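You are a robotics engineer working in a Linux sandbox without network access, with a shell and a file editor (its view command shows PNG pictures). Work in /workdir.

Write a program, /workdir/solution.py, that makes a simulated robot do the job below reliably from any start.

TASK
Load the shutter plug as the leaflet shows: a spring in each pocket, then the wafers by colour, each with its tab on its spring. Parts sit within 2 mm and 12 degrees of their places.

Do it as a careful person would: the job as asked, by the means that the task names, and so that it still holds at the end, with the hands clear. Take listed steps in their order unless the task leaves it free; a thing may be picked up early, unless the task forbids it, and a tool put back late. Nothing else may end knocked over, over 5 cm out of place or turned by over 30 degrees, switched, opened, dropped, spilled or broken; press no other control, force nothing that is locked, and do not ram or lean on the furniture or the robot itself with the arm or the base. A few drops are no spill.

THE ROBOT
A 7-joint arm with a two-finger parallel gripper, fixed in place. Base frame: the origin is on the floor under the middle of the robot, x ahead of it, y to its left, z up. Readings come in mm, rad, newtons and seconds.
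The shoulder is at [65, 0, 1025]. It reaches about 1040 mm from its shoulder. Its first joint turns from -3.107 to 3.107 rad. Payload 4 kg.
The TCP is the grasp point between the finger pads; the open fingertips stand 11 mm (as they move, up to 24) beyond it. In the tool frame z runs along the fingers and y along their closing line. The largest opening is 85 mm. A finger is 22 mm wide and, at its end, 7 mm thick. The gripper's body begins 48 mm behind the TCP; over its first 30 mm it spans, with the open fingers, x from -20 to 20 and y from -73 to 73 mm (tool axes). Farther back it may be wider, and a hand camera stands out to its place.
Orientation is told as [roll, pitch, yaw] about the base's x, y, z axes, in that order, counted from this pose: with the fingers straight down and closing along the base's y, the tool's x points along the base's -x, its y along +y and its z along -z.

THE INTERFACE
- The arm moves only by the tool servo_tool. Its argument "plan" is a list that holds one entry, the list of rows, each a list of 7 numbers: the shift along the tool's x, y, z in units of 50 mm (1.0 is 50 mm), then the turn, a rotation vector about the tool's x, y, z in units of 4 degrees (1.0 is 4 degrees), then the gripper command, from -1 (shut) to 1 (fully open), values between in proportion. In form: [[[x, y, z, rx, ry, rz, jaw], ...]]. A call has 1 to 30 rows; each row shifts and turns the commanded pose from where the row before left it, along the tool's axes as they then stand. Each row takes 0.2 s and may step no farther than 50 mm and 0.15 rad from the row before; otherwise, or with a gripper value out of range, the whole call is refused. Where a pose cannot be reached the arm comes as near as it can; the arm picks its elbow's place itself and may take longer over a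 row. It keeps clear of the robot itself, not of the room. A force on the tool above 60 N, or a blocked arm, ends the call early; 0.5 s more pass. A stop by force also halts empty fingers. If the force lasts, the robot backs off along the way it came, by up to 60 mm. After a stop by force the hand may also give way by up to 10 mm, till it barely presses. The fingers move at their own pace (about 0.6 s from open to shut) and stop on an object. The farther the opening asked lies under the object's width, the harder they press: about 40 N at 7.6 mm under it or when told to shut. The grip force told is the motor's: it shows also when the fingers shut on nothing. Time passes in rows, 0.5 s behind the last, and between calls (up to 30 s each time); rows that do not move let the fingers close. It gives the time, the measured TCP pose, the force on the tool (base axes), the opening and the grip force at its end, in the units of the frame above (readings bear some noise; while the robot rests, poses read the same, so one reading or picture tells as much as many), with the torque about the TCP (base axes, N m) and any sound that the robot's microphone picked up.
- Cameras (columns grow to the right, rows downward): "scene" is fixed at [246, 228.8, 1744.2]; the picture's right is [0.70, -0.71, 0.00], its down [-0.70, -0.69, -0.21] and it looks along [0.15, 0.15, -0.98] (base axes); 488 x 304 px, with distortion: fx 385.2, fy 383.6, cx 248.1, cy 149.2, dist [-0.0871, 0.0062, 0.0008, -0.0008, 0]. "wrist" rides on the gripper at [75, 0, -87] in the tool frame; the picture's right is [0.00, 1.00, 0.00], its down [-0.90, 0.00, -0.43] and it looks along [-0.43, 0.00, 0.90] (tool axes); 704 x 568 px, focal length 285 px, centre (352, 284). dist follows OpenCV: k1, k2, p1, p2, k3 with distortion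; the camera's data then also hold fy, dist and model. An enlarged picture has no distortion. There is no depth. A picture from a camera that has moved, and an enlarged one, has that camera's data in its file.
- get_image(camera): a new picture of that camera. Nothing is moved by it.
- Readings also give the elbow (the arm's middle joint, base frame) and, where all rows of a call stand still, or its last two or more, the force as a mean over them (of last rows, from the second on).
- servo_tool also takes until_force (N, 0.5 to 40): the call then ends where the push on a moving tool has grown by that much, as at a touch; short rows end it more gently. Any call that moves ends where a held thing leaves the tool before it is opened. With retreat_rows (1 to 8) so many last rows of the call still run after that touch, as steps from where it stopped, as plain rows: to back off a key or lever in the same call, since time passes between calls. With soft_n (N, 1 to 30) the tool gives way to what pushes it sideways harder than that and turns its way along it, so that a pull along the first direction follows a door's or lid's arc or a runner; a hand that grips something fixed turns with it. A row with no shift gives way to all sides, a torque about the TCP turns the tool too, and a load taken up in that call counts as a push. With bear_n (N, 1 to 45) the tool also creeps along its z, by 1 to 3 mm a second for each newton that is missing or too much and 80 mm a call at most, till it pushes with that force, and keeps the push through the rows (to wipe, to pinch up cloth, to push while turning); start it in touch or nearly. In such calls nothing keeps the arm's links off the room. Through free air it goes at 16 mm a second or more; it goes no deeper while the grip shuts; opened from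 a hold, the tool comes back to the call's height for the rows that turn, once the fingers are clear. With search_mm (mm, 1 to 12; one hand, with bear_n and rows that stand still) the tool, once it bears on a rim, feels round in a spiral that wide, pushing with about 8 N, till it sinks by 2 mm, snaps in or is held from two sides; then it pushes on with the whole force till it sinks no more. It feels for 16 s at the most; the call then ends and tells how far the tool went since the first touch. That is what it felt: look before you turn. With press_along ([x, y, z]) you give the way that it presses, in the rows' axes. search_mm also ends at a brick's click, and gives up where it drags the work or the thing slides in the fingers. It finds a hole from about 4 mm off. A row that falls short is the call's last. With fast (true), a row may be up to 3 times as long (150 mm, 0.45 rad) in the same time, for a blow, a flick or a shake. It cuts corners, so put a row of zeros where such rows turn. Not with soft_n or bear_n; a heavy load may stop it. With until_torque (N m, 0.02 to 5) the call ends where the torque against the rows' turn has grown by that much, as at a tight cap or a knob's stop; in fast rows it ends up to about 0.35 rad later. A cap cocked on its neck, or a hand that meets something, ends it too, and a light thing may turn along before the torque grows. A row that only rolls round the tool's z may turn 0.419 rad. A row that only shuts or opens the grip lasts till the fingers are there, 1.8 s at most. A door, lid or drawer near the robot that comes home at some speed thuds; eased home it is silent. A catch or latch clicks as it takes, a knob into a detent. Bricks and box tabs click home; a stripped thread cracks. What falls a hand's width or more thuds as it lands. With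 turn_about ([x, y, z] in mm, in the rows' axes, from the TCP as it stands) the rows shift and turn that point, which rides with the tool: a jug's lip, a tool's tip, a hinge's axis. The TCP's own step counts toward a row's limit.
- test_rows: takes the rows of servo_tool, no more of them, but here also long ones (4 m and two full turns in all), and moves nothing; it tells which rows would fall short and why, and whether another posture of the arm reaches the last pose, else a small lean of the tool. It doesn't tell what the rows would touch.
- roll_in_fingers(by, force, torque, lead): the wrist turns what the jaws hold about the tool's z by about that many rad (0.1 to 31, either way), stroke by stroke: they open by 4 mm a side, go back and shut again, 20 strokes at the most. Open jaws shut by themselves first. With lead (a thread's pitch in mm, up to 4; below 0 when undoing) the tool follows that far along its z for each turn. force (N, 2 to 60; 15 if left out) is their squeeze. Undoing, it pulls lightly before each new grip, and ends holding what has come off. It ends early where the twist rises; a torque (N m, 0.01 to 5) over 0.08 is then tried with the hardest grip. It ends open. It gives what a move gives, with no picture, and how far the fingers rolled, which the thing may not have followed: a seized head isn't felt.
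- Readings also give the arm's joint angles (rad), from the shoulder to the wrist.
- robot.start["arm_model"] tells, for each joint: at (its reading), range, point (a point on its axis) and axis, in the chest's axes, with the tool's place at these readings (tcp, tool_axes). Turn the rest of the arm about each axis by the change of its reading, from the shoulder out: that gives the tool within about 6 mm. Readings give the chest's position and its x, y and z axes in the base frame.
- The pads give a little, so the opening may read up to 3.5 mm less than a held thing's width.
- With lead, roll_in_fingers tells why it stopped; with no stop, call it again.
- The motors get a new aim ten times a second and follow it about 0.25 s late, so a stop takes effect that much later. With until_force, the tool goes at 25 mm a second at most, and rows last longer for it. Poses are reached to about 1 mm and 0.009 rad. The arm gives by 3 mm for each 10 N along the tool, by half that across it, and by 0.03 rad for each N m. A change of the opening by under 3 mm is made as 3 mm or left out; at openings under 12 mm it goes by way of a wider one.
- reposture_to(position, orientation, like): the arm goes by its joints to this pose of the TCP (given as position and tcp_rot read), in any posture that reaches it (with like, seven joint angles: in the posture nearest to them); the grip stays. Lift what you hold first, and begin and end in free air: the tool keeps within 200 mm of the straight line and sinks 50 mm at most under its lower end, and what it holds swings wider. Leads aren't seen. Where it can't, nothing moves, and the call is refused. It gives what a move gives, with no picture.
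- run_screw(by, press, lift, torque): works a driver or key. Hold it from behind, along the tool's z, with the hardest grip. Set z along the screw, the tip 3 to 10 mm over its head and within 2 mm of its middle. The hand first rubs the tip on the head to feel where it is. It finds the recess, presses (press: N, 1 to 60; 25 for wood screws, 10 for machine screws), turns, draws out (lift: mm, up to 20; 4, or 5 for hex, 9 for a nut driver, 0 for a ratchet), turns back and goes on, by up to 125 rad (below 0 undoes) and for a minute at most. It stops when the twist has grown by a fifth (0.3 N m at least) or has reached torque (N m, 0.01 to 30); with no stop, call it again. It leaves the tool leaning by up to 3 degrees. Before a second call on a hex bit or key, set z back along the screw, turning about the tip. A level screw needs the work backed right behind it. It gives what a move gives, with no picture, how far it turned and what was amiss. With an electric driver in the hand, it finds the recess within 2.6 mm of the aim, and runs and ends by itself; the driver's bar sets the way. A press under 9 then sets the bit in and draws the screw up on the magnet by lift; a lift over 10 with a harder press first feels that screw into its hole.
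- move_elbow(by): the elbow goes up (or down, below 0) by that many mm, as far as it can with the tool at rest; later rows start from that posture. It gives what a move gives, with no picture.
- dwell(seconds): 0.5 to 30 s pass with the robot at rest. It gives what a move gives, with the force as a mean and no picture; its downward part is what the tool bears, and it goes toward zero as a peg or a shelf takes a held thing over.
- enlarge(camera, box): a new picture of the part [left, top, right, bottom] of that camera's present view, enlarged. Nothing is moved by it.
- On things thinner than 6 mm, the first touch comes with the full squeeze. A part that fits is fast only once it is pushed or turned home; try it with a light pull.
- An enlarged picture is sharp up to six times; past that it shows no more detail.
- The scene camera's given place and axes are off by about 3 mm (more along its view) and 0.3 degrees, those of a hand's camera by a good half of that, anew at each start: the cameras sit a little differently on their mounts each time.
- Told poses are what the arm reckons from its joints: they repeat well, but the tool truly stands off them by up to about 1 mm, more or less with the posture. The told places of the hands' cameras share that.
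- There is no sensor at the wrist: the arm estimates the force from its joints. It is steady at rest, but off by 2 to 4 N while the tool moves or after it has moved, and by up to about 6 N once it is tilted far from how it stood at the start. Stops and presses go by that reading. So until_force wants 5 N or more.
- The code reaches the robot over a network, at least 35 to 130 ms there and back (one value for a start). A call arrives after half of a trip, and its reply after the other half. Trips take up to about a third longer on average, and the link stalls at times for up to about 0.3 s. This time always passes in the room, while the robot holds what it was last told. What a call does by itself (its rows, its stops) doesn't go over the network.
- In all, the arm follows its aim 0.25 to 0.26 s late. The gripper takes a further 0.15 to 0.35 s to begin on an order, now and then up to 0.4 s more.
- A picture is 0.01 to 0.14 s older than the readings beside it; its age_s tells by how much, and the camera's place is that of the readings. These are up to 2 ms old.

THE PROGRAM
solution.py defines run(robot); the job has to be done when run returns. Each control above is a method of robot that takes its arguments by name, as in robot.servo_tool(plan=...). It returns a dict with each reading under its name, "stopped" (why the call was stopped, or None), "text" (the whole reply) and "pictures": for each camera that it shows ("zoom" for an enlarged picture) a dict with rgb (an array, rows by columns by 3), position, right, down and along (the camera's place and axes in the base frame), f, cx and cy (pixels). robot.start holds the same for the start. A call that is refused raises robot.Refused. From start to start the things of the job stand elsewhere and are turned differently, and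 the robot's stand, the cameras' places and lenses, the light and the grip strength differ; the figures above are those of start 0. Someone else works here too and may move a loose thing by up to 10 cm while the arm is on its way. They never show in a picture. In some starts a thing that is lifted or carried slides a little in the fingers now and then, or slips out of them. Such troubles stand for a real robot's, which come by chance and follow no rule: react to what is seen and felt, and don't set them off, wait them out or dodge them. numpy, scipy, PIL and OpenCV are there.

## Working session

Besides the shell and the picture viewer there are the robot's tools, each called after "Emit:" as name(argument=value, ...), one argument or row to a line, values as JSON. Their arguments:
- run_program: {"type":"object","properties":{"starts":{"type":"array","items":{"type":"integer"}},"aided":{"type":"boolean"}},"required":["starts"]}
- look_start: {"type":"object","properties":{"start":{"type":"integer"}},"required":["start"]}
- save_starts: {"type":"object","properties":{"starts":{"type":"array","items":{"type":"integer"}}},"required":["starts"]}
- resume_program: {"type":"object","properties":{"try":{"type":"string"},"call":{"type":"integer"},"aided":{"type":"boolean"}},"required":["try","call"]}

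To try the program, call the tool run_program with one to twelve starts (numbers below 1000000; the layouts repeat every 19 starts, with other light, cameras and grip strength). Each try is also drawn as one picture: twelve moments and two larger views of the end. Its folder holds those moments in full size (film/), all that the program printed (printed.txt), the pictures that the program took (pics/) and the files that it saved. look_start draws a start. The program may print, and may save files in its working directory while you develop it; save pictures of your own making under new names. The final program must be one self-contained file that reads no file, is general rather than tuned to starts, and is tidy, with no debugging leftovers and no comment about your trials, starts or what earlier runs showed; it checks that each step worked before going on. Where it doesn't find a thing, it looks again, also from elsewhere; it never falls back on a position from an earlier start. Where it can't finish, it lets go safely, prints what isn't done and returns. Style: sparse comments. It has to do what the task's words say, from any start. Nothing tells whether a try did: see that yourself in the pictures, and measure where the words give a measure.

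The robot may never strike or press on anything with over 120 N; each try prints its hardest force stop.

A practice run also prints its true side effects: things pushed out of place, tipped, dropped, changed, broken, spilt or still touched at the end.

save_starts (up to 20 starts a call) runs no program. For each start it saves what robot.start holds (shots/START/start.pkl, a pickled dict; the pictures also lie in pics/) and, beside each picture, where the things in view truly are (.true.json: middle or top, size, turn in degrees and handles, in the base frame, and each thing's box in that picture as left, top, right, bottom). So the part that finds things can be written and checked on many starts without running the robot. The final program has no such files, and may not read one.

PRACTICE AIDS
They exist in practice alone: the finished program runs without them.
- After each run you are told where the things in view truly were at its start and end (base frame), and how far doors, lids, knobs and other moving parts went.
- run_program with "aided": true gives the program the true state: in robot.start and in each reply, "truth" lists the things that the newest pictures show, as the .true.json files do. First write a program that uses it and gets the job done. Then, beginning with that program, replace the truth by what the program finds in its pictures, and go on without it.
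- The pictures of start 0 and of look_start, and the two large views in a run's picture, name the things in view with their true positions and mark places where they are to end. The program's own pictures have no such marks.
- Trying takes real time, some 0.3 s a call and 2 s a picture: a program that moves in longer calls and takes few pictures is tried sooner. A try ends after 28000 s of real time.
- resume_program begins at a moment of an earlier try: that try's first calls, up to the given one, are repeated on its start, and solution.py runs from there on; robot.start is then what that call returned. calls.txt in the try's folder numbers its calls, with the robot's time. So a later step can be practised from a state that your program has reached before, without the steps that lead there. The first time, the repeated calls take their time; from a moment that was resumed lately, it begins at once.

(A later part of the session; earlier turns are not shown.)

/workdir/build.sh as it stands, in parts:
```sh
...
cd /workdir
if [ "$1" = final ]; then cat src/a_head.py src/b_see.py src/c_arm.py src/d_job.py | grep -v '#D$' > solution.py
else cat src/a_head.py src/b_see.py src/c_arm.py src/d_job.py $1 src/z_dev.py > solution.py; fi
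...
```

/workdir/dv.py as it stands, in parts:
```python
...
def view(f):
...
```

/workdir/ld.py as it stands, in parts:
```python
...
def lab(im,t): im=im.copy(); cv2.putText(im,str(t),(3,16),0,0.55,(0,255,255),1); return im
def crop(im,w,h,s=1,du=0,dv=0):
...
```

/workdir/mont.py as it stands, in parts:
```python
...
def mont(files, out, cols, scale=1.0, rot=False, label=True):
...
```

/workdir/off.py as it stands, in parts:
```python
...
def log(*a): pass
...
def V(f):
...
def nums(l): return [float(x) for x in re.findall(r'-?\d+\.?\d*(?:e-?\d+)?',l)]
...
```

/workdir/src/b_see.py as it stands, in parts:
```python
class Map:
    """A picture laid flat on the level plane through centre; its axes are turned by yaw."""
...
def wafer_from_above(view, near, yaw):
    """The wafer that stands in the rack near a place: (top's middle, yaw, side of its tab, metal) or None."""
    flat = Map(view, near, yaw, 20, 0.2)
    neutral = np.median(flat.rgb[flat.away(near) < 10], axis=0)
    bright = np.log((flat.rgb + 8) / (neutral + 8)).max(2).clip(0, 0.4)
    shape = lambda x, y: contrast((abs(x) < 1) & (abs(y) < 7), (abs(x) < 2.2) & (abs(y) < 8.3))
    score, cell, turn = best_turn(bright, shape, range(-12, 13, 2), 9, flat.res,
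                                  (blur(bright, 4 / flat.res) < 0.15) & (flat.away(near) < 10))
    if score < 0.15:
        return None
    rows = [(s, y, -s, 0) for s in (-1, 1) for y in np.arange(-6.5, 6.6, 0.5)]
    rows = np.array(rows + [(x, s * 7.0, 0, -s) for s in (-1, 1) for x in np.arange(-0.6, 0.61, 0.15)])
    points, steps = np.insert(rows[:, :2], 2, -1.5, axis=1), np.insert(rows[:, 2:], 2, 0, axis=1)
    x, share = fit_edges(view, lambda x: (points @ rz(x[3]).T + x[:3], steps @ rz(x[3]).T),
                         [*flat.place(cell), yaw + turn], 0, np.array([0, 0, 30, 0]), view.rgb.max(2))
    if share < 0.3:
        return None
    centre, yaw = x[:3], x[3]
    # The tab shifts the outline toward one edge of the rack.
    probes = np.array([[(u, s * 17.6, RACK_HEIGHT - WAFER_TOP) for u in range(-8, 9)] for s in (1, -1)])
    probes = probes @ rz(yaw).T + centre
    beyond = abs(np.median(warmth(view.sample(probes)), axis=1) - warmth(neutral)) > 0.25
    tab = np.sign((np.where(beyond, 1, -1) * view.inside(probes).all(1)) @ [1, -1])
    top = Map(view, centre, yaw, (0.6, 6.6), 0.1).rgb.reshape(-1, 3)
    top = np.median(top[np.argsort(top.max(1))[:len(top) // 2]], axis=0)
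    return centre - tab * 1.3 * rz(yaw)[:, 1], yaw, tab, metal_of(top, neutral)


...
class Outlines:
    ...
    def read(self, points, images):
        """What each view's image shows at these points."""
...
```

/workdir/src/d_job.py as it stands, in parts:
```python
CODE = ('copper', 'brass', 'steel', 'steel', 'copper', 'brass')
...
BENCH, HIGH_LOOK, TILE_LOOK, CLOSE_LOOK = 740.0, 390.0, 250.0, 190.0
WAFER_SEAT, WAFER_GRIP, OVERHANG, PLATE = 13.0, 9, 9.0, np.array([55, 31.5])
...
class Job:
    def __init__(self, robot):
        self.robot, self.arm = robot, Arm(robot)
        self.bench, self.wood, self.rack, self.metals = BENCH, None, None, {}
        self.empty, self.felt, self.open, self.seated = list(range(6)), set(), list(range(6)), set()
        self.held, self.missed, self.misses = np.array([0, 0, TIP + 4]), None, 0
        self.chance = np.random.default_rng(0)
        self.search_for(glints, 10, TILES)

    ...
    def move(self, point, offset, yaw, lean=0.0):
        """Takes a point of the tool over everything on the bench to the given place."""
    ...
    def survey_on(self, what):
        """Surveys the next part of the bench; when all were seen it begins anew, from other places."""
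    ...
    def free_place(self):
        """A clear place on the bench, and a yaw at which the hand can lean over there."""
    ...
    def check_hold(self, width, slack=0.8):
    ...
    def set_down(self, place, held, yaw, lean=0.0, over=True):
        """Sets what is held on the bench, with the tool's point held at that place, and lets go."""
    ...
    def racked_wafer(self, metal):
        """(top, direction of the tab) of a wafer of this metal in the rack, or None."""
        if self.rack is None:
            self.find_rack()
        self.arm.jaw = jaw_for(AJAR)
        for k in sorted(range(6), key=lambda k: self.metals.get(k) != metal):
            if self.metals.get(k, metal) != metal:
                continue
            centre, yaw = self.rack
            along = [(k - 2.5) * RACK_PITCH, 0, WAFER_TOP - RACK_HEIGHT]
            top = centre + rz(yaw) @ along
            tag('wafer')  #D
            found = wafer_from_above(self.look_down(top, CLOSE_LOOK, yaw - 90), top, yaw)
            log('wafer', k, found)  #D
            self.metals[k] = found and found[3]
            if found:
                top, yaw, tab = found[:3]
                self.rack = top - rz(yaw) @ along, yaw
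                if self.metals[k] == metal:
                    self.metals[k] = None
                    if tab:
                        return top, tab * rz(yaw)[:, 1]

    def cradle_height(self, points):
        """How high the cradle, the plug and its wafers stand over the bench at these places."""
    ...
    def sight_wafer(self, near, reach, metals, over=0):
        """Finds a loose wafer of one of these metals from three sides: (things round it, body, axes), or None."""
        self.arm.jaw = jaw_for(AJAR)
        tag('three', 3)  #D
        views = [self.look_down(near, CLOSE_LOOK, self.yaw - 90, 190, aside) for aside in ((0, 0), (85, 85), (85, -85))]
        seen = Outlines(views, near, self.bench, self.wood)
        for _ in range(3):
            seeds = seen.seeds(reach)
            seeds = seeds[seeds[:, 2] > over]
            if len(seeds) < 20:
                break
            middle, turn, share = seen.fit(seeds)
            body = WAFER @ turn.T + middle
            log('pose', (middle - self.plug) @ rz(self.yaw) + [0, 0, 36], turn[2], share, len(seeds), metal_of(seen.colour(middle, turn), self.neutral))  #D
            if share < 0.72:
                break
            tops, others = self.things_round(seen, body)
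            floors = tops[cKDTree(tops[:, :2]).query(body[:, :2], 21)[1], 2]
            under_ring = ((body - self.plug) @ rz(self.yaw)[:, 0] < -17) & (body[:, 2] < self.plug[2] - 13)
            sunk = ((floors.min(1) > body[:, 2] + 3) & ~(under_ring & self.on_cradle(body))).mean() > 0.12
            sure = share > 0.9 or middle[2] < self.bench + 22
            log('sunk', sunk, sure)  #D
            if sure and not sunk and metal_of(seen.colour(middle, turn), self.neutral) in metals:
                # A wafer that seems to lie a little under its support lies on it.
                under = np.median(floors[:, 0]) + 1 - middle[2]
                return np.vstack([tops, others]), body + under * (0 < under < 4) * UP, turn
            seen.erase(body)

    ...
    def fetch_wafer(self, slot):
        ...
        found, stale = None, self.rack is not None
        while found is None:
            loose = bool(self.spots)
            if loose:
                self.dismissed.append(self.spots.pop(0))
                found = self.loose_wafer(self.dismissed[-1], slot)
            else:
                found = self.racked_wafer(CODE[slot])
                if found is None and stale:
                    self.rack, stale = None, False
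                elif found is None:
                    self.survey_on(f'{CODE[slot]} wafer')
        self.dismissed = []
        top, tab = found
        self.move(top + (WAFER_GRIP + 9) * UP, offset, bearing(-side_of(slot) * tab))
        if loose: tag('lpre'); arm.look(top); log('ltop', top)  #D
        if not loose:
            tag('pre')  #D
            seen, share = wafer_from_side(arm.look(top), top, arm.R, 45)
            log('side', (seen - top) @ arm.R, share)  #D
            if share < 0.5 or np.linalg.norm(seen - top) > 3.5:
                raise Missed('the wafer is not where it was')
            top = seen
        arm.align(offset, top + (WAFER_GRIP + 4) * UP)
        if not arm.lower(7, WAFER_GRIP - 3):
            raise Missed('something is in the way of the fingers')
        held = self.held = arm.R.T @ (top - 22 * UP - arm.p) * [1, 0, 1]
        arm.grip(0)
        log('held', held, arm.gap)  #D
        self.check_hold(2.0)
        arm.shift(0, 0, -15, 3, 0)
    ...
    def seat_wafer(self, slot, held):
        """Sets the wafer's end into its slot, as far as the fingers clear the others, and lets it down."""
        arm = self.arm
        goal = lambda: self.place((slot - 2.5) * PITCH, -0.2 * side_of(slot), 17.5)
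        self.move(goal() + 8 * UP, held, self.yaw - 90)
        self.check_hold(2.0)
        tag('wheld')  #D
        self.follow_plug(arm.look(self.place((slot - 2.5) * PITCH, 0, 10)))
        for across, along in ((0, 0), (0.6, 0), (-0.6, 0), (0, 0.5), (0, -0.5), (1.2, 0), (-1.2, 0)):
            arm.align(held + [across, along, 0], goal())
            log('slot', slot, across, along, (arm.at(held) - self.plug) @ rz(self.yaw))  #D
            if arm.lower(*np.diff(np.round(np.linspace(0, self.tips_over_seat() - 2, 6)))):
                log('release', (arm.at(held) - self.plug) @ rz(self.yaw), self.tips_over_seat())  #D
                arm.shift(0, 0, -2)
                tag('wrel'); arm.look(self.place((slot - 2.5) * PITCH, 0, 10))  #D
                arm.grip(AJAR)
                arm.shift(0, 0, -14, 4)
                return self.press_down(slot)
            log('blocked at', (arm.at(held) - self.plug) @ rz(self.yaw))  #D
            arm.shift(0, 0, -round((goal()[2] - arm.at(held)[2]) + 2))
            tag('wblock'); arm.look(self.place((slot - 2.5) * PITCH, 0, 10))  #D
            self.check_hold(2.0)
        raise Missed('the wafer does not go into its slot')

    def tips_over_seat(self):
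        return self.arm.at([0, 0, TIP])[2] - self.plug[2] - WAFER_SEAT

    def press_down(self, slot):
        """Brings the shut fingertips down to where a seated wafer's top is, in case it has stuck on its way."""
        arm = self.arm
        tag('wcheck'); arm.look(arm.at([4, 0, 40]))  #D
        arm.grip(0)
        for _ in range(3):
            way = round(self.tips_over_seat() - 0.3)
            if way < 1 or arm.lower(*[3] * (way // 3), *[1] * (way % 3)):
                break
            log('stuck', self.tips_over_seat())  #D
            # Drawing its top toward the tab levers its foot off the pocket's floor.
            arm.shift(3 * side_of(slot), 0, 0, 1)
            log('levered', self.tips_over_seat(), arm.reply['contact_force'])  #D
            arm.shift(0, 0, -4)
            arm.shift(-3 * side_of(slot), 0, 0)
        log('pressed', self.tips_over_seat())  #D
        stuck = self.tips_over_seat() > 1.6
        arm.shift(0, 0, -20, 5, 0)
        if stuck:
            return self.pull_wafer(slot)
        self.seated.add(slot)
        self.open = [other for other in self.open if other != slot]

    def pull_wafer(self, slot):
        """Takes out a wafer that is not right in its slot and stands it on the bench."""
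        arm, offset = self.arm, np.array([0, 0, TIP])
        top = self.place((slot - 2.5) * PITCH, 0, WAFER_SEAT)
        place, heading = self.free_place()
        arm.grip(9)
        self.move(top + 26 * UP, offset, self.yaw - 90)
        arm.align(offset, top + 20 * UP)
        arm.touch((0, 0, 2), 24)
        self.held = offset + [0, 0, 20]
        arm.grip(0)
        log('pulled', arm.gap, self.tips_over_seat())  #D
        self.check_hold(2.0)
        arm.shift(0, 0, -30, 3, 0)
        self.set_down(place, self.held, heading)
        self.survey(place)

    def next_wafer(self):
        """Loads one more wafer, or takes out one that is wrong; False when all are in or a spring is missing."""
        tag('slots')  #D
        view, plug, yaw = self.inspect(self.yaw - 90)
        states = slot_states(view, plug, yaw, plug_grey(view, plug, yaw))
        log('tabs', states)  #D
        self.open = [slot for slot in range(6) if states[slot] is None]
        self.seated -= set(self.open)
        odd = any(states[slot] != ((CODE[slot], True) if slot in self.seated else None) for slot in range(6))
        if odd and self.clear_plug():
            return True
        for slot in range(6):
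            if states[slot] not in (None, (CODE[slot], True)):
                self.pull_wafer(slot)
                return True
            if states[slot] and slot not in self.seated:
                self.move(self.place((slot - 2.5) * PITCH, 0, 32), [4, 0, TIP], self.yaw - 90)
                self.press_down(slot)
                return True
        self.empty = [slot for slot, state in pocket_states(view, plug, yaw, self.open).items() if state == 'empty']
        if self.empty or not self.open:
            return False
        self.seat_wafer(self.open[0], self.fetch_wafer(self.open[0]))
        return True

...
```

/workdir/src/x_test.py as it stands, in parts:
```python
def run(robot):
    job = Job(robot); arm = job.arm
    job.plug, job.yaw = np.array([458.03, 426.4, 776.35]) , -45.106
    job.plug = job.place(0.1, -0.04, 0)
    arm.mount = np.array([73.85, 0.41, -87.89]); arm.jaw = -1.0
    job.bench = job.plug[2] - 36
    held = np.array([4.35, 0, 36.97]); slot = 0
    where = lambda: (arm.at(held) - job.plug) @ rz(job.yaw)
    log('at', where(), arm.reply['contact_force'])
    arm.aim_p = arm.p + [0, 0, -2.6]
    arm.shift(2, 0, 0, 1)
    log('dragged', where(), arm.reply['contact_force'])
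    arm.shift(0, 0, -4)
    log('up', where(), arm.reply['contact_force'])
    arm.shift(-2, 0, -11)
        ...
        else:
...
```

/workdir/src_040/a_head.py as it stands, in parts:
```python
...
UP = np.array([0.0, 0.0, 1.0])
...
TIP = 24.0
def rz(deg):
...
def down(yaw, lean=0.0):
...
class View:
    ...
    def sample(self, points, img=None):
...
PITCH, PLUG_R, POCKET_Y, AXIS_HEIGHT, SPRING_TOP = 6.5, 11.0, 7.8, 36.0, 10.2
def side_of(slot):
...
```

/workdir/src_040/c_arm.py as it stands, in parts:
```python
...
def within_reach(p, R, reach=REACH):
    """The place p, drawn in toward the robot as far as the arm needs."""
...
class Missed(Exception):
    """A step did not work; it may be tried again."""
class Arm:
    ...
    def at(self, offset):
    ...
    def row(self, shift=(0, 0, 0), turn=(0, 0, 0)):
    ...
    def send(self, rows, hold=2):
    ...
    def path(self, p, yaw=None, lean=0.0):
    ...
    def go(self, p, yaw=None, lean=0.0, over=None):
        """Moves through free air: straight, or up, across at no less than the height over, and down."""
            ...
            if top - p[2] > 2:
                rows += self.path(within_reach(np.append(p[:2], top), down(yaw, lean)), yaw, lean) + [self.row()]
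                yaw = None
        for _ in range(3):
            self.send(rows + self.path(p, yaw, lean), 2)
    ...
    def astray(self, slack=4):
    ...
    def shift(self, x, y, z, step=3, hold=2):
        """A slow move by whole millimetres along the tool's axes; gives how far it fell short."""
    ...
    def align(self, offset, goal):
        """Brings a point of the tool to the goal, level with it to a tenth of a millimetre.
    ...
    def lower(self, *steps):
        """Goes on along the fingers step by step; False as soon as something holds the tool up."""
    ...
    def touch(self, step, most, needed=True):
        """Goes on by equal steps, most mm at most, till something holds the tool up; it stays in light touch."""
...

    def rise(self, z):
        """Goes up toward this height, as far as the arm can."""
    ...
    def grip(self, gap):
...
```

```bash
cd /workdir && cat runs/043_start130/log.txt; python3 - <<'E'
import sys; sys.path.insert(0,'/workdir')
from off import *
fs=sorted(glob.glob('runs/043_start130/v*.png'))
mont([lab(crop(cv2.imread(f),400,400,1),f[-14:]) for f in fs],'/tmp/a.png',4)
E
```

```text
at [-16.16   0.17   4.29] [-1.2, -0.6, 5.0]
dragged [-16.24   2.15   4.9 ] [-2.2, -1.7, 5.3]
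up [-16.38   1.44   4.98] [-1.2, -0.7, -0.7]
      [v001_wblock t=448.1]
start [-16.34  -0.61  17.17]
lower 3.0 0.1 [442.9 434.8 827.6] [-0.8, -0.6, 0.5]
lower 3.0 0.5 [443.3 433.8 825. ] [0.1, 0.2, 1.2]
lower 3.0 0.5 [443.1 434.1 822. ] [-0.3, 0.5, 0.9]
lower 3.0 0.4 [443.4 434.1 818.9] [-0.5, 0.6, 0.4]
lower 3.0 0.5 [443.5 434.2 816. ] [-0.4, 0.3, 0.2]
end True [-15.77  -0.47   2.67]
      [v002_wblock t=465.3]
start [-16.1   -0.4   16.88]
lower 3.0 0.4 [443.3 434.5 827.6] [0.3, 1.2, 1.0]
lower 3.0 0.5 [443.4 434.6 824.7] [-0.7, 0.8, 1.3]
lower 3.0 0.3 [443.4 434.9 821.5] [-0.8, 0.2, 2.0]
lower 3.0 0.4 [443.6 434.9 818.6] [-1.4, 0.5, 1.7]
lower 3.0 0.1 [443.5 434.2 815.3] [-0.7, 0.9, 0.9]
end True [-15.82  -0.4    1.98]
      [v003_wblock t=480.0]
start [-16.32  -0.47  18.18]
lower 3.0 -0.3 [443.2 434.5 828.2] [-0.7, 0.0, 0.8]
lower 3.0 -0.2 [443.3 434.7 825.3] [0.1, 0.4, 1.5]
lower 4.0 -0.4 [443.1 434.7 821.1] [0.5, 0.6, 0.9]
lower 3.0 -0.2 [443.2 434.7 818.3] [0.4, 0.9, 0.6]
lower 3.0 -0.3 [443.2 433.9 815.2] [0.5, 1.2, 1.2]
end True [-15.96  -0.9    1.87]
      [v004_wblock t=492.3]
real time 47.101683616638184
```

View /tmp/a.png

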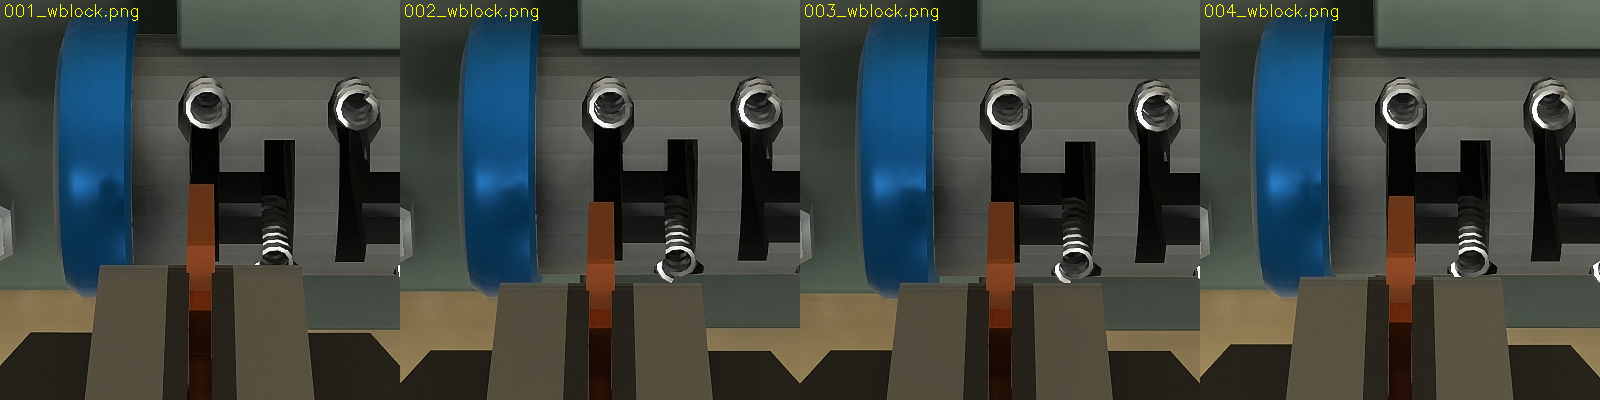

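```bash
cd /workdir && sed -n 262,272p runs/042_start130/calls.txt; sed -i 's/arm.p + \[0, 0, -2.6\]/arm.p + [0, 0, -3.9]/' src/x_test.py; ./build.sh src/x_test.py
```

```text
262 454.9 s servo_tool
263 456.0 s servo_tool
264 457.2 s servo_tool
265 458.3 s servo_tool
266 459.7 s servo_tool
267 460.8 s servo_tool
268 462.8 s servo_tool
269 462.8 s enlarge
270 464.2 s servo_tool
271 467.0 s servo_tool
272 469.5 s servo_tool
1762 solution.py
```

Emit:
resume_program(
  try="042_start130",
  call=267,
)

```text
start 130: the program ran to its end; ended at 512 s after 36 calls; force stops 0; side effects: lp wafer4 is still touched; picture: runs/044_start130/film.png
truly, at the start (base frame, mm): wafer spring middle [425.0, 492.0, 742.0], turned -137.0 degrees; brass wafer middle [613.0, 417.0, 763.0], turned -43.0 degrees
truly, at the end (base frame, mm): wafer spring middle [446.0, 427.0, 778.0], turned 122.0 degrees; wafer spring middle [470.0, 424.0, 778.0], turned 125.0 degrees; brass wafer middle [633.0, 398.0, 763.0], turned -43.0 degrees; wafer spring middle [455.0, 418.0, 778.0], turned 99.0 degrees; wafer spring middle [461.0, 433.0, 778.0], turned -73.0 degrees; wafer spring middle [452.0, 443.0, 778.0], turned -108.0 degrees; copper wafer middle [448.0, 438.0, 805.0], turned -45.0 degrees; wafer spring middle [464.0, 409.0, 778.0], turned 70.0 degrees; brass wafer middle [613.0, 418.0, 763.0], turned -43.0 degrees; shutter plug middle [458.0, 425.0, 776.0], turned -45.0 degrees; spring holder middle [309.0, 372.0, 750.0], turned -41.0 degrees; wafer holder middle [663.0, 369.0, 749.0], turned -43.0 degrees; leaflet middle [543.0, 692.0, 873.0], turned -43.0 degrees
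```

```bash
cd /workdir && cat runs/044_start130/log.txt; python3 - <<'E'
import sys; sys.path.insert(0,'/workdir')
from off import *
fs=sorted(glob.glob('runs/044_start130/v*.png'))
mont([lab(crop(cv2.imread(f),400,400,1),f[-14:]) for f in fs],'/tmp/a.png',4)
E
```

```text
at [-16.65   0.24   5.6 ] [-1.4, -0.1, 8.0]
dragged [-16.65   2.08   4.8 ] [-2.1, 0.3, 6.0]
up [-16.72   1.44   5.78] [-1.0, 0.8, 1.0]
      [v001_wblock t=465.3]
start [-16.23  -0.68  17.38]
lower 3.0 0.1 [443.  434.5 827.8] [-0.3, 0.5, 1.5]
lower 3.0 -0.2 [443.2 434.5 824.5] [-0.4, 1.1, 1.0]
lower 3.0 0.0 [443.2 434.6 821.7] [-0.3, 0.7, 1.0]
lower 3.0 -0.2 [443.  434.  818.5] [-0.3, 0.8, 0.9]
lower 3.0 -0.1 [443.3 434.  815.6] [-0.6, 1.2, 1.0]
end True [-15.81  -0.68   2.28]
      [v002_wblock t=477.4]
start [-16.52  -0.82  17.29]
lower 3.0 -0.0 [442.9 434.2 827.6] [0.4, 0.4, 0.9]
lower 3.0 -0.0 [443.1 434.7 824.6] [0.5, 0.3, 0.3]
lower 3.0 0.1 [443.2 434.5 821.7] [0.4, 0.2, 1.4]
lower 3.0 0.3 [442.7 434.3 818.9] [0.1, 0.8, 0.6]
lower 3.0 0.5 [442.8 434.1 816.1] [-0.6, 1.2, 1.5]
end True [-16.3   -0.89   2.79]
      [v003_wblock t=494.6]
start [-16.23   0.39  17.6 ]
lower 3.0 0.1 [443.7 435.1 828. ] [0.4, 1.1, 1.7]
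lower 3.0 -0.1 [443.7 434.2 824.8] [0.5, 1.9, 1.7]
lower 3.0 -0.1 [443.6 434.3 821.8] [0.2, 0.8, 2.2]
lower 3.0 -0.2 [443.7 434.5 818.7] [0.1, 0.2, 2.4]
lower 4.0 -0.2 [443.3 434.3 814.7] [-0.3, 0.5, 1.9]
end True [-15.95  -0.32   1.4 ]
      [v004_wblock t=512.0]
real time 57.094401597976685
```

View /tmp/a.png

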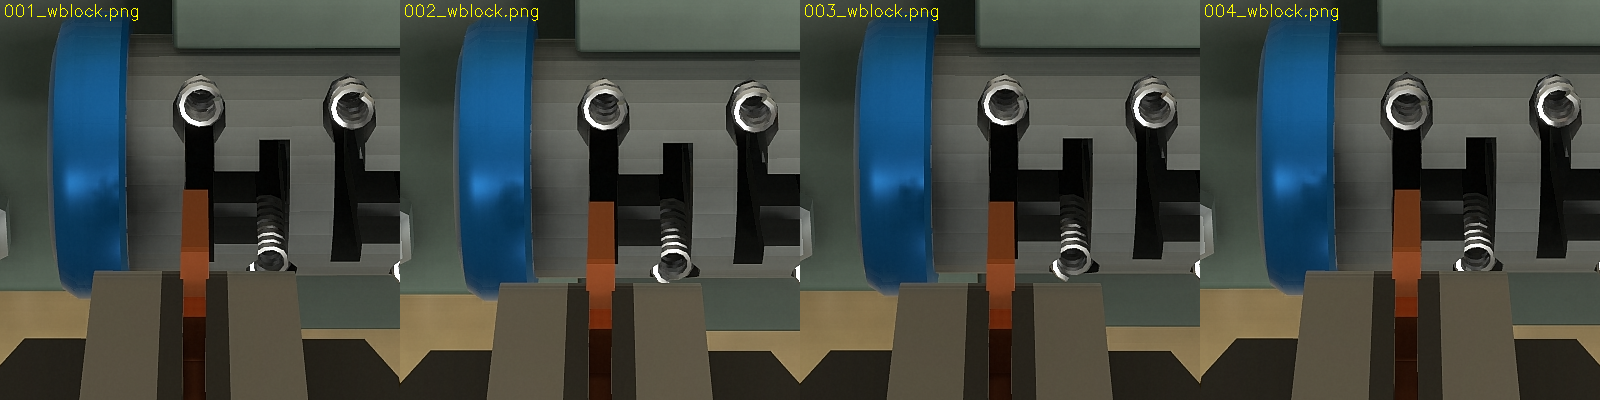

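```bash
cd /workdir && python3 - <<'E'
p='src/d_job.py'; s=open(p).read()
def rep(a,b,n=1):
    global s
    assert s.count(a)==n,(a,s.count(a))
    s=s.replace(a,b)
rep("PITCH, -0.2 * side_of(slot), 17.5)","PITCH, -0.17 - 0.28 * side_of(slot), 17.5)")
rep('''            arm.shift(0, 0, -round((goal()[2] - arm.at(held)[2]) + 2))
''','''            if arm.at(held)[2] < self.plug[2] + 7:
                # It stands on the spring, which a stroke toward the pocket sets upright.
                arm.stroke(2 * side_of(slot))
            arm.shift(0, 0, -round(goal()[2] - arm.at(held)[2] + 2))
''')
rep('''            arm.shift(3 * side_of(slot), 0, 0, 1)
            log('levered', self.tips_over_seat(), arm.reply['contact_force'])  #D
            arm.shift(0, 0, -4)
            arm.shift(-3 * side_of(slot), 0, 0)
''','''            arm.stroke(3 * side_of(slot))
''')
rep('''        for _ in range(3):
            way = round(self.tips_over_seat() - 0.3)
            if way < 1 or arm.lower(*[3] * (way // 3), *[1] * (way % 3)):
                break
''','''        for _ in range(3):
            way = round(self.tips_over_seat() - 0.3)
            if way < 1 or arm.lower(*[3] * (way // 3), *[1] * (way % 3)):
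                break
''')
rep('''            return self.pull_wafer(slot)
''','''            return self.pull_wafer(self.seat_of(slot), self.yaw)
''')
rep('''                self.pull_wafer(slot)
''','''                self.pull_wafer(self.seat_of(slot), self.yaw)
''')
old=s[s.index('    def pull_wafer('):s.index('    def next_wafer(')]
rep(old,'''    def pull_wafer(self, top, yaw):
        """Takes a wafer that is not right out of its slot, in the plug or the rack, and sets it on the bench."""
        arm, offset = self.arm, np.array([0, 0, TIP])
        place, heading = self.free_place()
        arm.grip(9)
        self.move(top + 26 * UP, offset, yaw - 90)
        arm.align(offset, top + 20 * UP)
        arm.touch((0, 0, 2), 40)
        self.held = offset + [0, 0, 20]
        arm.grip(0)
        log('pulled', arm.gap, arm.at(offset) - top)  #D
        self.check_hold(2.0)
        arm.shift(0, 0, -30, 3, 0)
        self.set_down(place, self.held, heading)
        self.spots.insert(0, place)

''')
rep('''    def tips_over_seat(self):''','''    def seat_of(self, slot):
        return self.place((slot - 2.5) * PITCH, 0, WAFER_SEAT)

    def tips_over_seat(self):''')
rep("self.move(self.place((slot - 2.5) * PITCH, 0, 32), [4, 0, TIP], self.yaw - 90)","self.move(self.seat_of(slot) + 19 * UP, [4, 0, TIP], self.yaw - 90)")
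rep('''                    self.metals[k] = None
                    if tab:
                        return top, tab * rz(yaw)[:, 1]
''','''                    self.metals[k] = None
                    if tab and all(np.linalg.norm(top - other) > 3 for other in self.askew):
                        return top, tab * rz(yaw)[:, 1]
                    return self.pull_wafer(top, yaw)
''')
rep('''                if found is None and stale:
                    self.rack, stale = None, False
                elif found is None:
                    self.survey_on(f'{CODE[slot]} wafer')
''','''                if found or self.spots:
                    continue
                if stale:
                    self.rack, stale = None, False
                else:
                    self.survey_on(f'{CODE[slot]} wafer')
''')
rep('''                raise Missed('the wafer is not where it was')
''','''                self.askew.append(top)
                raise Missed('the wafer is not where it was')
''')
rep("self.rack, self.metals = BENCH, None, None, {}","self.rack, self.metals, self.askew = BENCH, None, None, {}, []")
rep('''"""(top, direction of the tab) of a wafer of this metal in the rack, or None."""''','''"""(top, direction of the tab) of a wafer of this metal in the rack, or None; one that is askew is set aside."""''')
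open(p,'w').write(s)

p='src/c_arm.py'; s=open(p).read()
rep('''                rows += self.path(within_reach(np.append(p[:2], top), down(yaw, lean)), yaw, lean) + [self.row()]
                yaw = None
''','''                above = within_reach(np.append(p[:2], top), down(yaw, lean))
                self.send(rows + self.path(above, yaw, lean))
                rows = []
                if self.astray():
                    self.send([], 5)
                if self.astray():
                    log('astray above', self.p, self.aim_p, self.reply['joint angles'], self.reply['contact_force'])  #D
                    self.read(self.reply, sync=True)
                    self.go(above, yaw, lean)
                yaw = None
''')
rep('''    def rise(self, z):''','''    def stroke(self, way):
        """Draws what the tool bears on that far along the tool's x, lifts off and comes back."""
        self.shift(way, 0, 0, 1)
        self.shift(0, 0, -7, 4)
        self.shift(-way, 0, 0)

    def rise(self, z):''')
open(p,'w').write(s)

p='src/b_see.py'; s=open(p).read()
rep('''    top = Map(view, centre, yaw, (0.6, 6.6), 0.1).rgb.reshape(-1, 3)
''','''    ends = view.sample(np.array([[(0, y, -1.5) for y in (-9.5, -8.5, 8.5, 9.5)]]) @ rz(yaw).T + centre)
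    log('ends', np.log((ends + 8) / (neutral + 8)).max(2))  #D
    top = Map(view, centre, yaw, (0.6, 6.6), 0.1).rgb.reshape(-1, 3)
''')
open(p,'w').write(s)
E
cat > t_ends.py <<'E'
import sys; sys.path.insert(0,'/workdir')
import off
from off import *
out=[]
off.log=lambda *a: out.append(a)
for d in sorted(glob.glob('runs/042_*')):
    L=open(d+'/log.txt').read().split('\n'); res=[]
    for i,l in enumerate(L):
        if l.startswith('wafer ') and 'array' in l:
            n=nums(l); f=d+'/'+re.search(r'v\d+_wafer',L[i-1]).group()+'.png'
            out.clear(); v=V(f); r=wafer_from_above(v,np.array(n[1:4]),n[4])
            if out: res.append((round(float(out[0][1].max()),2),int(r[2])))
    print(d,res[:16],flush=True)
E
python3 t_ends.py
```

```text
runs/042_start120 [(0.1, 1), (0.09, 1), (0.08, 1), (0.08, 1), (0.1, 1), (0.09, 1), (0.07, 1), (0.06, 1), (0.09, 1), (0.08, 1)]
runs/042_start121 [(0.12, 1), (0.1, 1), (0.08, 1), (0.07, 1), (0.07, 1), (0.08, 1), (0.08, 1), (0.07, 1), (0.07, 1), (0.09, 1)]
runs/042_start122 [(0.14, 1), (0.12, 1), (0.15, 1), (0.15, 1), (0.19, 1), (0.1, 1), (0.12, 1), (0.12, 1), (0.18, 1), (0.14, 1)]
runs/042_start123 [(0.09, 1), (0.11, 1), (0.11, 1), (0.1, 1), (0.11, 1), (0.1, 1), (0.08, 1), (0.1, 1), (0.12, 1), (0.09, 1)]
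runs/042_start124 [(0.05, 1), (0.07, 1), (0.07, 1), (0.07, 1), (0.06, 1), (0.09, 1), (0.08, 1), (0.06, 1), (0.06, 1), (0.09, 1)]
runs/042_start125 [(0.11, 1), (0.09, 1), (0.09, 1), (0.11, 1), (0.12, 1), (0.08, 1), (0.08, 1), (0.1, 1), (0.62, -1), (0.09, 1), (0.6, -1), (0.12, 1), (0.61, -1), (0.1, 1), (0.62, -1), (0.11, 1)]
runs/042_start126 [(0.13, 1), (0.14, 1), (0.12, 1), (0.13, 1), (0.14, 1), (0.12, 1), (0.13, 1), (0.13, 1), (0.15, 1), (0.13, 1)]
runs/042_start127 [(0.09, 1), (0.14, 1), (0.12, 1), (0.15, 1), (0.18, 1), (0.09, 1), (0.13, 1), (0.14, 1), (0.17, 1), (0.13, 1)]
runs/042_start128 [(0.1, 1), (0.1, 1), (0.09, 1), (0.12, 1), (0.13, 1), (0.09, 1), (0.08, 1), (0.09, 1), (0.16, 1), (0.08, 1)]
runs/042_start129 [(0.06, 1), (0.08, 1), (0.05, 1), (0.08, 1), (0.08, 1), (0.06, 1), (0.06, 1), (0.05, 1), (0.08, 1), (0.07, 1)]
runs/042_start130 [(0.16, 1), (0.18, 1), (0.17, 1), (0.15, 1), (0.16, 1), (0.17, 1), (0.18, 1), (0.15, 1), (0.18, 1), (0.17, 1), (0.2, 1)]
runs/042_start131 [(0.15, 1), (0.17, 1), (0.15, 1), (0.14, 1), (0.15, 1), (0.16, 1), (0.16, 1), (0.16, 1), (0.12, 1), (0.15, 1)]
```

```bash
cd /workdir && python3 - <<'E'
p='src/b_see.py'; s=open(p).read()
a="""    log('ends', np.log((ends + 8) / (neutral + 8)).max(2))  #D
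"""
assert a in s
s=s.replace(a,"""    tab *= np.log((ends + 8) / (neutral + 8)).max() < 0.35
""")
s=s.replace('''"""The wafer that stands in the rack near a place: (top's middle, yaw, side of its tab, metal) or None."""''','''"""The wafer in the rack near a place: (top's middle, yaw, side of its tab or 0 if it is askew, metal) or None."""''')
open(p,'w').write(s)
E
cat src/x_drop.py; cat > src/x_rack.py <<'E'


_seat = Job.seat_wafer
_done = set()
def _seat2(self, slot, held):
    if slot not in _done and slot in (0, 2, 3, 5):
        _done.add(slot)
        rng = np.random.default_rng(int(self.arm.reply['t'] * 10))
        x, turn = int(rng.choice([-6, -5, -4, -3, 3, 4, 5, 6])), rng.uniform(-25, 25)
        log('PROVOKE', slot, x, turn)
        self.arm.send([self.arm.row(turn=(0, turn / 4, 0)) for _ in range(4)])
        foot = self.arm.at(held)
        self.arm.shift(x + round(-np.sin(np.radians(turn)) * held[2]), 0, 3)
        self.arm.grip(6)
        raise Missed('provoked')
    _seat(self, slot, held)
Job.seat_wafer = _seat2
E
./build.sh src/x_rack.py
```

```text
_seat = Job.seat_wafer
def seat(self, slot, held):
    a = self.arm
    if not hasattr(self, 'rng'): self.rng, self.dropped = np.random.default_rng(int(abs(self.plug[0] * 1000))), set()
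    rng = self.rng
    if slot in (1, 3, 4) and slot not in self.dropped:
        self.dropped.add(slot)
        here = a.p.copy(); rack = self.rack[0] if self.rack else here
        k = rng.integers(6)
        spot = [here, here, self.place(0, 0, 0), self.place((slot - 2.5) * PITCH, 0, 0), self.place(30, -20, 0), self.place(-10, 0, 0)][k]
        spot = np.append(spot[:2] + rng.uniform(-7, 7, 2), self.bench + rng.uniform(55, 70))
        self.move(spot, held, self.yaw - 90 + rng.uniform(-60, 60) * (k != 3), 0); a.grip(14); a.send([], 4)
        log('DROPPED', slot, CODE[slot], (spot - self.plug) @ rz(self.yaw), a.reply['t'])
        a.jaw = -1; a.send([], 4)
        raise Missed('dropped on purpose')
    _seat(self, slot, held)
    log('SEATED', slot, a.reply['t'])
Job.seat_wafer = seat
1770 solution.py
```

Emit:
resume_program(
  try="042_start125",
  call=300,
)

```text
start 125: the program ran to its end; ended at 2574 s after 1351 calls; force stops 0; side effects: none; picture: runs/045_start125/film.png
truly, at the start (base frame, mm): spring holder middle [283.0, 488.0, 750.0], turned -45.0 degrees; shutter plug middle [424.0, 389.0, 776.0], turned -45.0 degrees
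truly, at the end (base frame, mm): wafer spring middle [430.0, 372.0, 778.0], turned 90.0 degrees; copper wafer middle [432.0, 384.0, 778.0], turned -45.0 degrees; wafer spring middle [421.0, 382.0, 778.0], turned 148.0 degrees; brass wafer middle [435.0, 377.0, 778.0], turned 135.0 degrees; wafer spring middle [437.0, 388.0, 778.0], turned -80.0 degrees; steel wafer middle [425.0, 386.0, 778.0], turned 135.0 degrees; wafer spring middle [411.0, 390.0, 778.0], turned 67.0 degrees; steel wafer middle [422.0, 393.0, 778.0], turned -45.0 degrees; wafer spring middle [427.0, 397.0, 778.0], turned -139.0 degrees; copper wafer middle [413.0, 402.0, 778.0], turned -45.0 degrees; wafer spring middle [418.0, 406.0, 778.0], turned -5.0 degrees; brass wafer middle [416.0, 395.0, 778.0], turned 135.0 degrees; shutter plug middle [424.0, 389.0, 776.0], turned -45.0 degrees; leaflet middle [565.0, 588.0, 873.0], turned -53.0 degrees; spring holder middle [283.0, 488.0, 750.0], turned -45.0 degrees; wafer holder middle [451.0, 152.0, 749.0], turned -19.0 degrees
```

```bash
cd /workdir && sed -n 300p runs/042_start125/calls.txt; grep -n " 47[0-9]\." runs/042_start125/calls.txt; grep "PROVOKE\|MISSED\|^pose\|^shift\|^pulled\|^release\|^sunk\|^drag\|flat held\|^regrip\|astray\|^wafer\|Done\|Not done\|_slots" runs/045_start125/log.txt | cut -c1-150 | head -170
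```

```text
300 497.0 s servo_tool
279:279 470.6 s servo_tool
280:280 473.0 s servo_tool
281:281 474.6 s servo_tool
282:282 476.2 s servo_tool
283:283 476.2 s enlarge
284:284 478.6 s servo_tool
285:285 478.7 s enlarge
      [v012_slots t=527.3]
pose [-9.29 -3.24 40.51] [-0.77 -0.49 -0.4 ] 0.7866707987690995 2084 steel
sunk True False
pose [10.1  -6.28 27.78] [-0.33  0.86  0.4 ] 0.6748181814585186 346 steel
      [v017_slots t=550.4]
pose [-11.37  -1.18  41.73] [ 0.79  0.51 -0.35] 0.8070955998202116 2144 steel
sunk True False
pose [21.01 -2.89 37.63] [-0.92  0.28  0.28] 0.6941898702178213 574 steel
      [v022_slots t=573.9]
wafer 0 None
wafer 1 (array([413.7 , 166.76, 774.35]), -17.50693775712182, 1, 'brass')
wafer 2 (array([440.46, 157.84, 774.36]), -17.799531253312075, 0, 'steel')
pulled 1.9 [ -0.06   0.26 -15.46]
pose [   5.15 -104.2     8.77] [-0.99  0.15  0.03] 0.9727874997778538 340 steel
sunk False True
shift 12.0 [ 1.41 -1.42 -4.7 ] 2.413394040187371 -225.27593037806056 2
flat held 1.9 [ 0.11  0.11 -4.07] tilt 81.2534870122996 -1.8515435214577698
pose [ -59.57 -104.37   11.58] [0.14 0.99 0.02] 0.913307983518399 129 steel
sunk False True
PROVOKE 2 4 -17.291037772548158
MISSED provoked [314.4 351.8 784.8] 6.1 [0.873, 0.695, 0.211, 1.913, -0.709, 0.709, -0.897]
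      [v041_slots t=774.8]
pose [ -53.84 -104.2    11.53] [-0.3   0.95  0.04] 0.7888281665408239 98 steel
sunk False True
shift 12.0 [ 1.36 -1.47 -0.84] 2.7957218074587207 -227.12313522396104 2
flat held 1.9 [-0.01  0.47 -4.29] tilt 17.739635248852604 -1.4382813813095883
pose [  2.76 -83.5   12.04] [-0.06  1.   -0.02] 0.9626296563968337 129 steel
sunk False True
release [-3.28 -0.27  3.45] 3.2476189013788144
      [v055_slots t=895.8]
wafer 0 None
wafer 1 (array([413.22, 166.45, 774.35]), -17.66333066921985, 1, 'brass')
wafer 2 None
wafer 3 (array([466.55, 149.14, 774.35]), -17.48709083037874, 1, 'steel')
PROVOKE 3 6 18.682153992506564
MISSED provoked [469.4 156.6 799.1] 6.7 [1.021, 0.929, 0.871, 1.649, -0.463, 1.058, -1.927]
      [v064_slots t=950.1]
pose [ 249.05 -114.39   24.22] [ 0.34  0.94 -0.06] 0.89101328311432 356 copper
sunk False False
pose [ 149.22 -164.8    23.73] [ 0.32  0.95 -0.03] 0.9037009456113598 377 brass
sunk True True
wafer 0 None
wafer 1 (array([413.24, 166.63, 774.35]), -17.309178822607702, 1, 'brass')
wafer 2 None
wafer 3 (array([467.74, 148.95, 774.35]), -21.912350902331735, 0, 'steel')
pulled 1.9 [  1.19   0.75 -15.35]
pose [   6.04 -103.27    8.45] [ 0.98  0.19 -0.07] 0.971807744928487 306 steel
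sunk False True
shift 12.0 [ 1.45 -1.38 -3.14] 3.086242949055139 135.56852611507983 2
flat held 1.9 [ 0.08  0.2  -4.17] tilt 79.40415337228785 -2.102787673489635
pose [ -59.83 -116.4     1.92] [-0.09 -0.06 -0.99] 0.9758419065830377 543 steel
sunk False True
shift 1.9318136249697773 [-0.71 -2.11 -1.87] 14.163881555749645 45.468557782488865 0
flat held 6.1 [-0.32  0.16 -0.25] tilt 93.3555566134961 -2.494368569659552
MISSED the fingers do not hold the wafer [298.4 347.4 764.1] 15.7 [0.539, 0.812, -0.644, 1.925, 0.777, 0.67, 2.265]
      [v093_slots t=1168.3]
pose [ -36.73 -173.1     1.95] [-0.05 -0.02 -1.  ] 0.9785287366463676 716 steel
sunk False True
shift 1.9968489709917776 [-3.39 -5.05 -1.48] 14.184646367142953 46.576884328777915 0
flat held 14.1 [-0.18  0.12 -0.7 ] tilt 91.05192439475418 -5.7961397036113045
regrip [-1.04  0.18 -1.07] 14.1
pose [   0.96 -105.98   12.3 ] [-0.08  1.   -0.01] 0.9790808677472019 120 steel
sunk False True
shift 12.0 [ 1.43  1.4  -1.04] 2.2514459505202638 -135.81086250766148 2
flat held 1.9 [-0.21  0.31 -4.36] tilt 4.389656269369266 -1.4279754971967331
pose [   0.94 -116.37    2.36] [-0.07 -0.03 -1.  ] 0.9757502924261949 604 steel
sunk False True
shift 1.994363589947966 [ 2.12  0.71 -1.65] 14.175674158500957 -135.12486096537165 0
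flat held 14.1 [ 0.01  0.85 -0.73] tilt -91.66972598479582 -2.216714801231971
regrip [-0.97 -0.31 -0.8 ] 14.1
pose [  11.64 -105.88    1.74] [ 0.04 -0.01 -1.  ] 0.983096614148992 645 steel
sunk False True
shift 2.1995884710764813 [ 2.12 -0.72 -1.29] 14.196460672556313 134.44708808529157 0
flat held 14.1 [ 0.06 -0.44 -0.82] tilt 90.7957211779493 -2.470774664447487
MISSED stopped in row 9: the held thing left the tool; the commanded pose is now the measured one [366.4 333.2 840.5] 9.9 [1.052, 0.599, 0.337, 1.791,
      [v122_slots t=1484.5]
pose [  17.32 -104.37    2.24] [ 0.04 -0.03 -1.  ] 0.9743574805679226 860 steel
sunk False True
shift 2.50922697534736 [-0.08 -2.24 -1.5 ] 14.203297415673577 61.17768542907966 0
flat held 13.4 [ 0.5   0.18 -0.8 ] tilt 91.474097671628 -1.844981600830196
regrip [-1.02 -0.1  -0.79] 14.1
pose [ -40.61 -136.21   12.31] [-0.08  1.    0.01] 0.9814778742800891 131 steel
sunk False True
release [ 3.44 -0.77  2.38] 1.8474269020188103
      [v140_slots t=1678.2]
wafer 0 None
wafer 1 (array([412.8 , 168.41, 774.35]), -19.42117306243456, 1, 'brass')
wafer 2 None
wafer 3 None
wafer 4 None
wafer 5 (array([518.65, 130.75, 774.35]), -19.445699887493078, 1, 'copper')
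release [ 9.81 -0.75  2.21] 1.5478708987537857
      [v152_slots t=1745.1]
wafer 1 (array([412.66, 168.28, 774.35]), -19.344584185762976, 1, 'brass')
PROVOKE 5 6 -22.756631616627697
MISSED provoked [408.7 155.7 795.6] 6.1 [0.367, 0.567, 0.318, 2.306, -1.401, 0.538, -0.698]
      [v157_slots t=1788.9]
pose [ 150.34 -170.47   25.13] [0.86 0.49 0.13] 0.9693933485933944 524 brass
sunk False True
shift 12.0 [-0.67 -1.89 -2.64] 4.360559637929718 68.94288619552721 2
flat held 1.9 [ 0.4   0.64 -3.66] tilt 60.50691424782276 -1.2447725669802727
pose [ -2.22 -95.56   1.72] [-0.04 -0.03 -1.  ] 0.9629319414679448 523 brass
sunk False True
shift 1.9969237822507466 [ 2.11  0.73 -1.49] 14.192239784102998 -134.2639031557996 0
flat held 14.1 [ 0.45 -0.19 -0.27] tilt -91.85155676234653 -2.548212197941157
regrip [-1.22  0.56 -1.12] 14.1
pose [-12.04 -82.26   1.56] [ 0.07 -0.02 -1.  ] 0.9594077268552531 543 brass
sunk False True
shift 2.376211260271589 [-2.14  0.67 -1.58] 14.18387321407354 -44.11997899551133 0
flat held 14.1 [0.41 0.97 0.05] tilt 91.06966308912138 -2.412444314129128
regrip [-1.37  0.7  -1.26] 14.1
pose [ 11.63 -82.28   1.11] [-0.07 -0.01  1.  ] 0.9691434936338162 526 brass
sunk False True
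shift 1.5489893937436818 [ 0.71 -2.12 -1.08] 14.169849039477327 -224.8281328083456 0
flat held 14.1 [ 0.08  0.09 -0.05] tilt 90.62675145817175 -2.0661051876657845
regrip [-1.68  0.29 -1.27] 14.1
pose [ 11.3  -85.82   1.35] [ 0.05 -0.06 -1.  ] 0.9645354495079534 586 brass
sunk False True
shift 2.3959680640697343 [ 2.12 -0.73 -1.35] 14.220537632410444 134.20997008176028 0
flat held 14.1 [ 0.12 -0.2  -0.05] tilt 93.09926488545106 -2.0707452528508012
regrip [-1.35  0.2  -1.05] 14.1
pose [ 12.2  -81.57   1.34] [ 0.01 -0.03  1.  ] 0.9695742750688525 515 brass
sunk False True
shift 2.3014850649469736 [ 0.69 -2.13 -1.32] 14.203531889025275 -225.25690663112033 0
flat held 14.1 [-0.94 -0.64  0.02] tilt 91.43281851868934 -1.6047483884446647
regrip [-1.51  0.34 -1.12] 14.1
pose [-12.53 -85.78   1.16] [-0.05 -0.04  1.  ] 0.9573622211090452 516 brass
sunk False True
shift 1.6006467592530953 [ 0.69  0.72 -1.14] 14.189368146852907 -43.93967658037313 0
flat held 14.1 [-0.08  0.41 -0.25] tilt 91.7434043935892 -0.33738719935715444
regrip [-1.1   0.41 -0.7 ] 14.1
pose [  1.25 -85.44  11.37] [ 0.02  1.   -0.02] 0.9926198712253901 479 brass
sunk False True
shift 12.0 [-0.    0.   -1.15] 2.395698375118071 -135.04769023669814 2
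flat held 1.9 [ 0.28 -0.18 -3.46] tilt -1.4037284377485455 0.9852393310937404
pose [  1.74 -83.92  10.78] [-0.02  1.    0.03] 0.9945465563372862 456 brass
sunk False True
release [16.46  0.55  2.18] 1.9474269020187194
      [v224_slots t=2566.2]
Done: six springs and six wafers are in.
```

```bash
cd /workdir && grep -v "^touch\|^lower" runs/045_start125/log.txt | sed -n '/v163_/,/v200_/p' | cut -c1-160; python3 - <<'E'
import sys; sys.path.insert(0,'/workdir')
from off import *
fs=[f for f in sorted(glob.glob('runs/045_start125/v*.png')) if 167<=int(f.split('/v')[1][:3])<=186 and 'three' not in f]
mont([lab(crop(cv2.imread(f),704,568,.6),f[-14:]) for f in fs],'/tmp/a.png',5)
E
```

```text
      [v163_down t=1840.4]
set down [ 0.25  0.14 -0.77]
      [v164_three t=1863.1]
      [v165_three t=1864.7]
      [v166_three t=1866.5]
pose [ -2.22 -95.56   1.72] [-0.04 -0.03 -1.  ] 0.9629319414679448 523 brass
sunk False True
shift 1.9969237822507466 [ 2.11  0.73 -1.49] 14.192239784102998 -134.2639031557996 0
      [v167_flat t=1883.9]
flat held 14.1 [ 0.45 -0.19 -0.27] tilt -91.85155676234653 -2.548212197941157
laid [-0.27 -0.63 -0.23] 14.1
      [v168_prop t=1910.0]
      [v169_prop t=1930.1]
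regrip [-1.22  0.56 -1.12] 14.1
      [v170_prop t=1932.5]
      [v171_down t=1941.9]
set down [-0.35  0.52 -0.62]
      [v172_three t=1965.1]
      [v173_three t=1966.7]
      [v174_three t=1968.6]
pose [-12.04 -82.26   1.56] [ 0.07 -0.02 -1.  ] 0.9594077268552531 543 brass
sunk False True
shift 2.376211260271589 [-2.14  0.67 -1.58] 14.18387321407354 -44.11997899551133 0
      [v175_flat t=1985.6]
flat held 14.1 [0.41 0.97 0.05] tilt 91.06966308912138 -2.412444314129128
laid [-0.14  0.52 -0.12] 14.1
      [v176_prop t=2009.9]
      [v177_prop t=2026.1]
regrip [-1.37  0.7  -1.26] 14.1
      [v178_prop t=2028.7]
      [v179_down t=2038.2]
set down [-0.53  1.3  -0.99]
      [v180_three t=2061.8]
      [v181_three t=2063.4]
      [v182_three t=2065.2]
pose [ 11.63 -82.28   1.11] [-0.07 -0.01  1.  ] 0.9691434936338162 526 brass
sunk False True
shift 1.5489893937436818 [ 0.71 -2.12 -1.08] 14.169849039477327 -224.8281328083456 0
      [v183_flat t=2081.1]
flat held 14.1 [ 0.08  0.09 -0.05] tilt 90.62675145817175 -2.0661051876657845
laid [ 0.3   0.57 -0.42] 14.1
      [v184_prop t=2109.4]
      [v185_prop t=2128.1]
regrip [-1.68  0.29 -1.27] 14.1
      [v186_prop t=2130.7]
      [v187_down t=2140.1]
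set down [-0.83  0.59 -1.14]
      [v188_three t=2163.4]
      [v189_three t=2165.0]
      [v190_three t=2166.8]
pose [ 11.3  -85.82   1.35] [ 0.05 -0.06 -1.  ] 0.9645354495079534 586 brass
sunk False True
shift 2.3959680640697343 [ 2.12 -0.73 -1.35] 14.220537632410444 134.20997008176028 0
      [v191_flat t=2188.9]
flat held 14.1 [ 0.12 -0.2  -0.05] tilt 93.09926488545106 -2.0707452528508012
laid [ 0.18  0.43 -0.22] 14.1
      [v192_prop t=2217.2]
      [v193_prop t=2235.8]
regrip [-1.35  0.2  -1.05] 14.1
      [v194_prop t=2238.0]
      [v195_down t=2247.6]
set down [-0.37  0.67 -0.66]
      [v196_three t=2271.1]
      [v197_three t=2272.7]
      [v198_three t=2274.5]
pose [ 12.2  -81.57   1.34] [ 0.01 -0.03  1.  ] 0.9695742750688525 515 brass
sunk False True
shift 2.3014850649469736 [ 0.69 -2.13 -1.32] 14.203531889025275 -225.25690663112033 0
      [v199_flat t=2296.8]
flat held 14.1 [-0.94 -0.64  0.02] tilt 91.43281851868934 -1.6047483884446647
laid [-0.26 -0.12 -0.12] 14.1
      [v200_prop t=2319.8]
```

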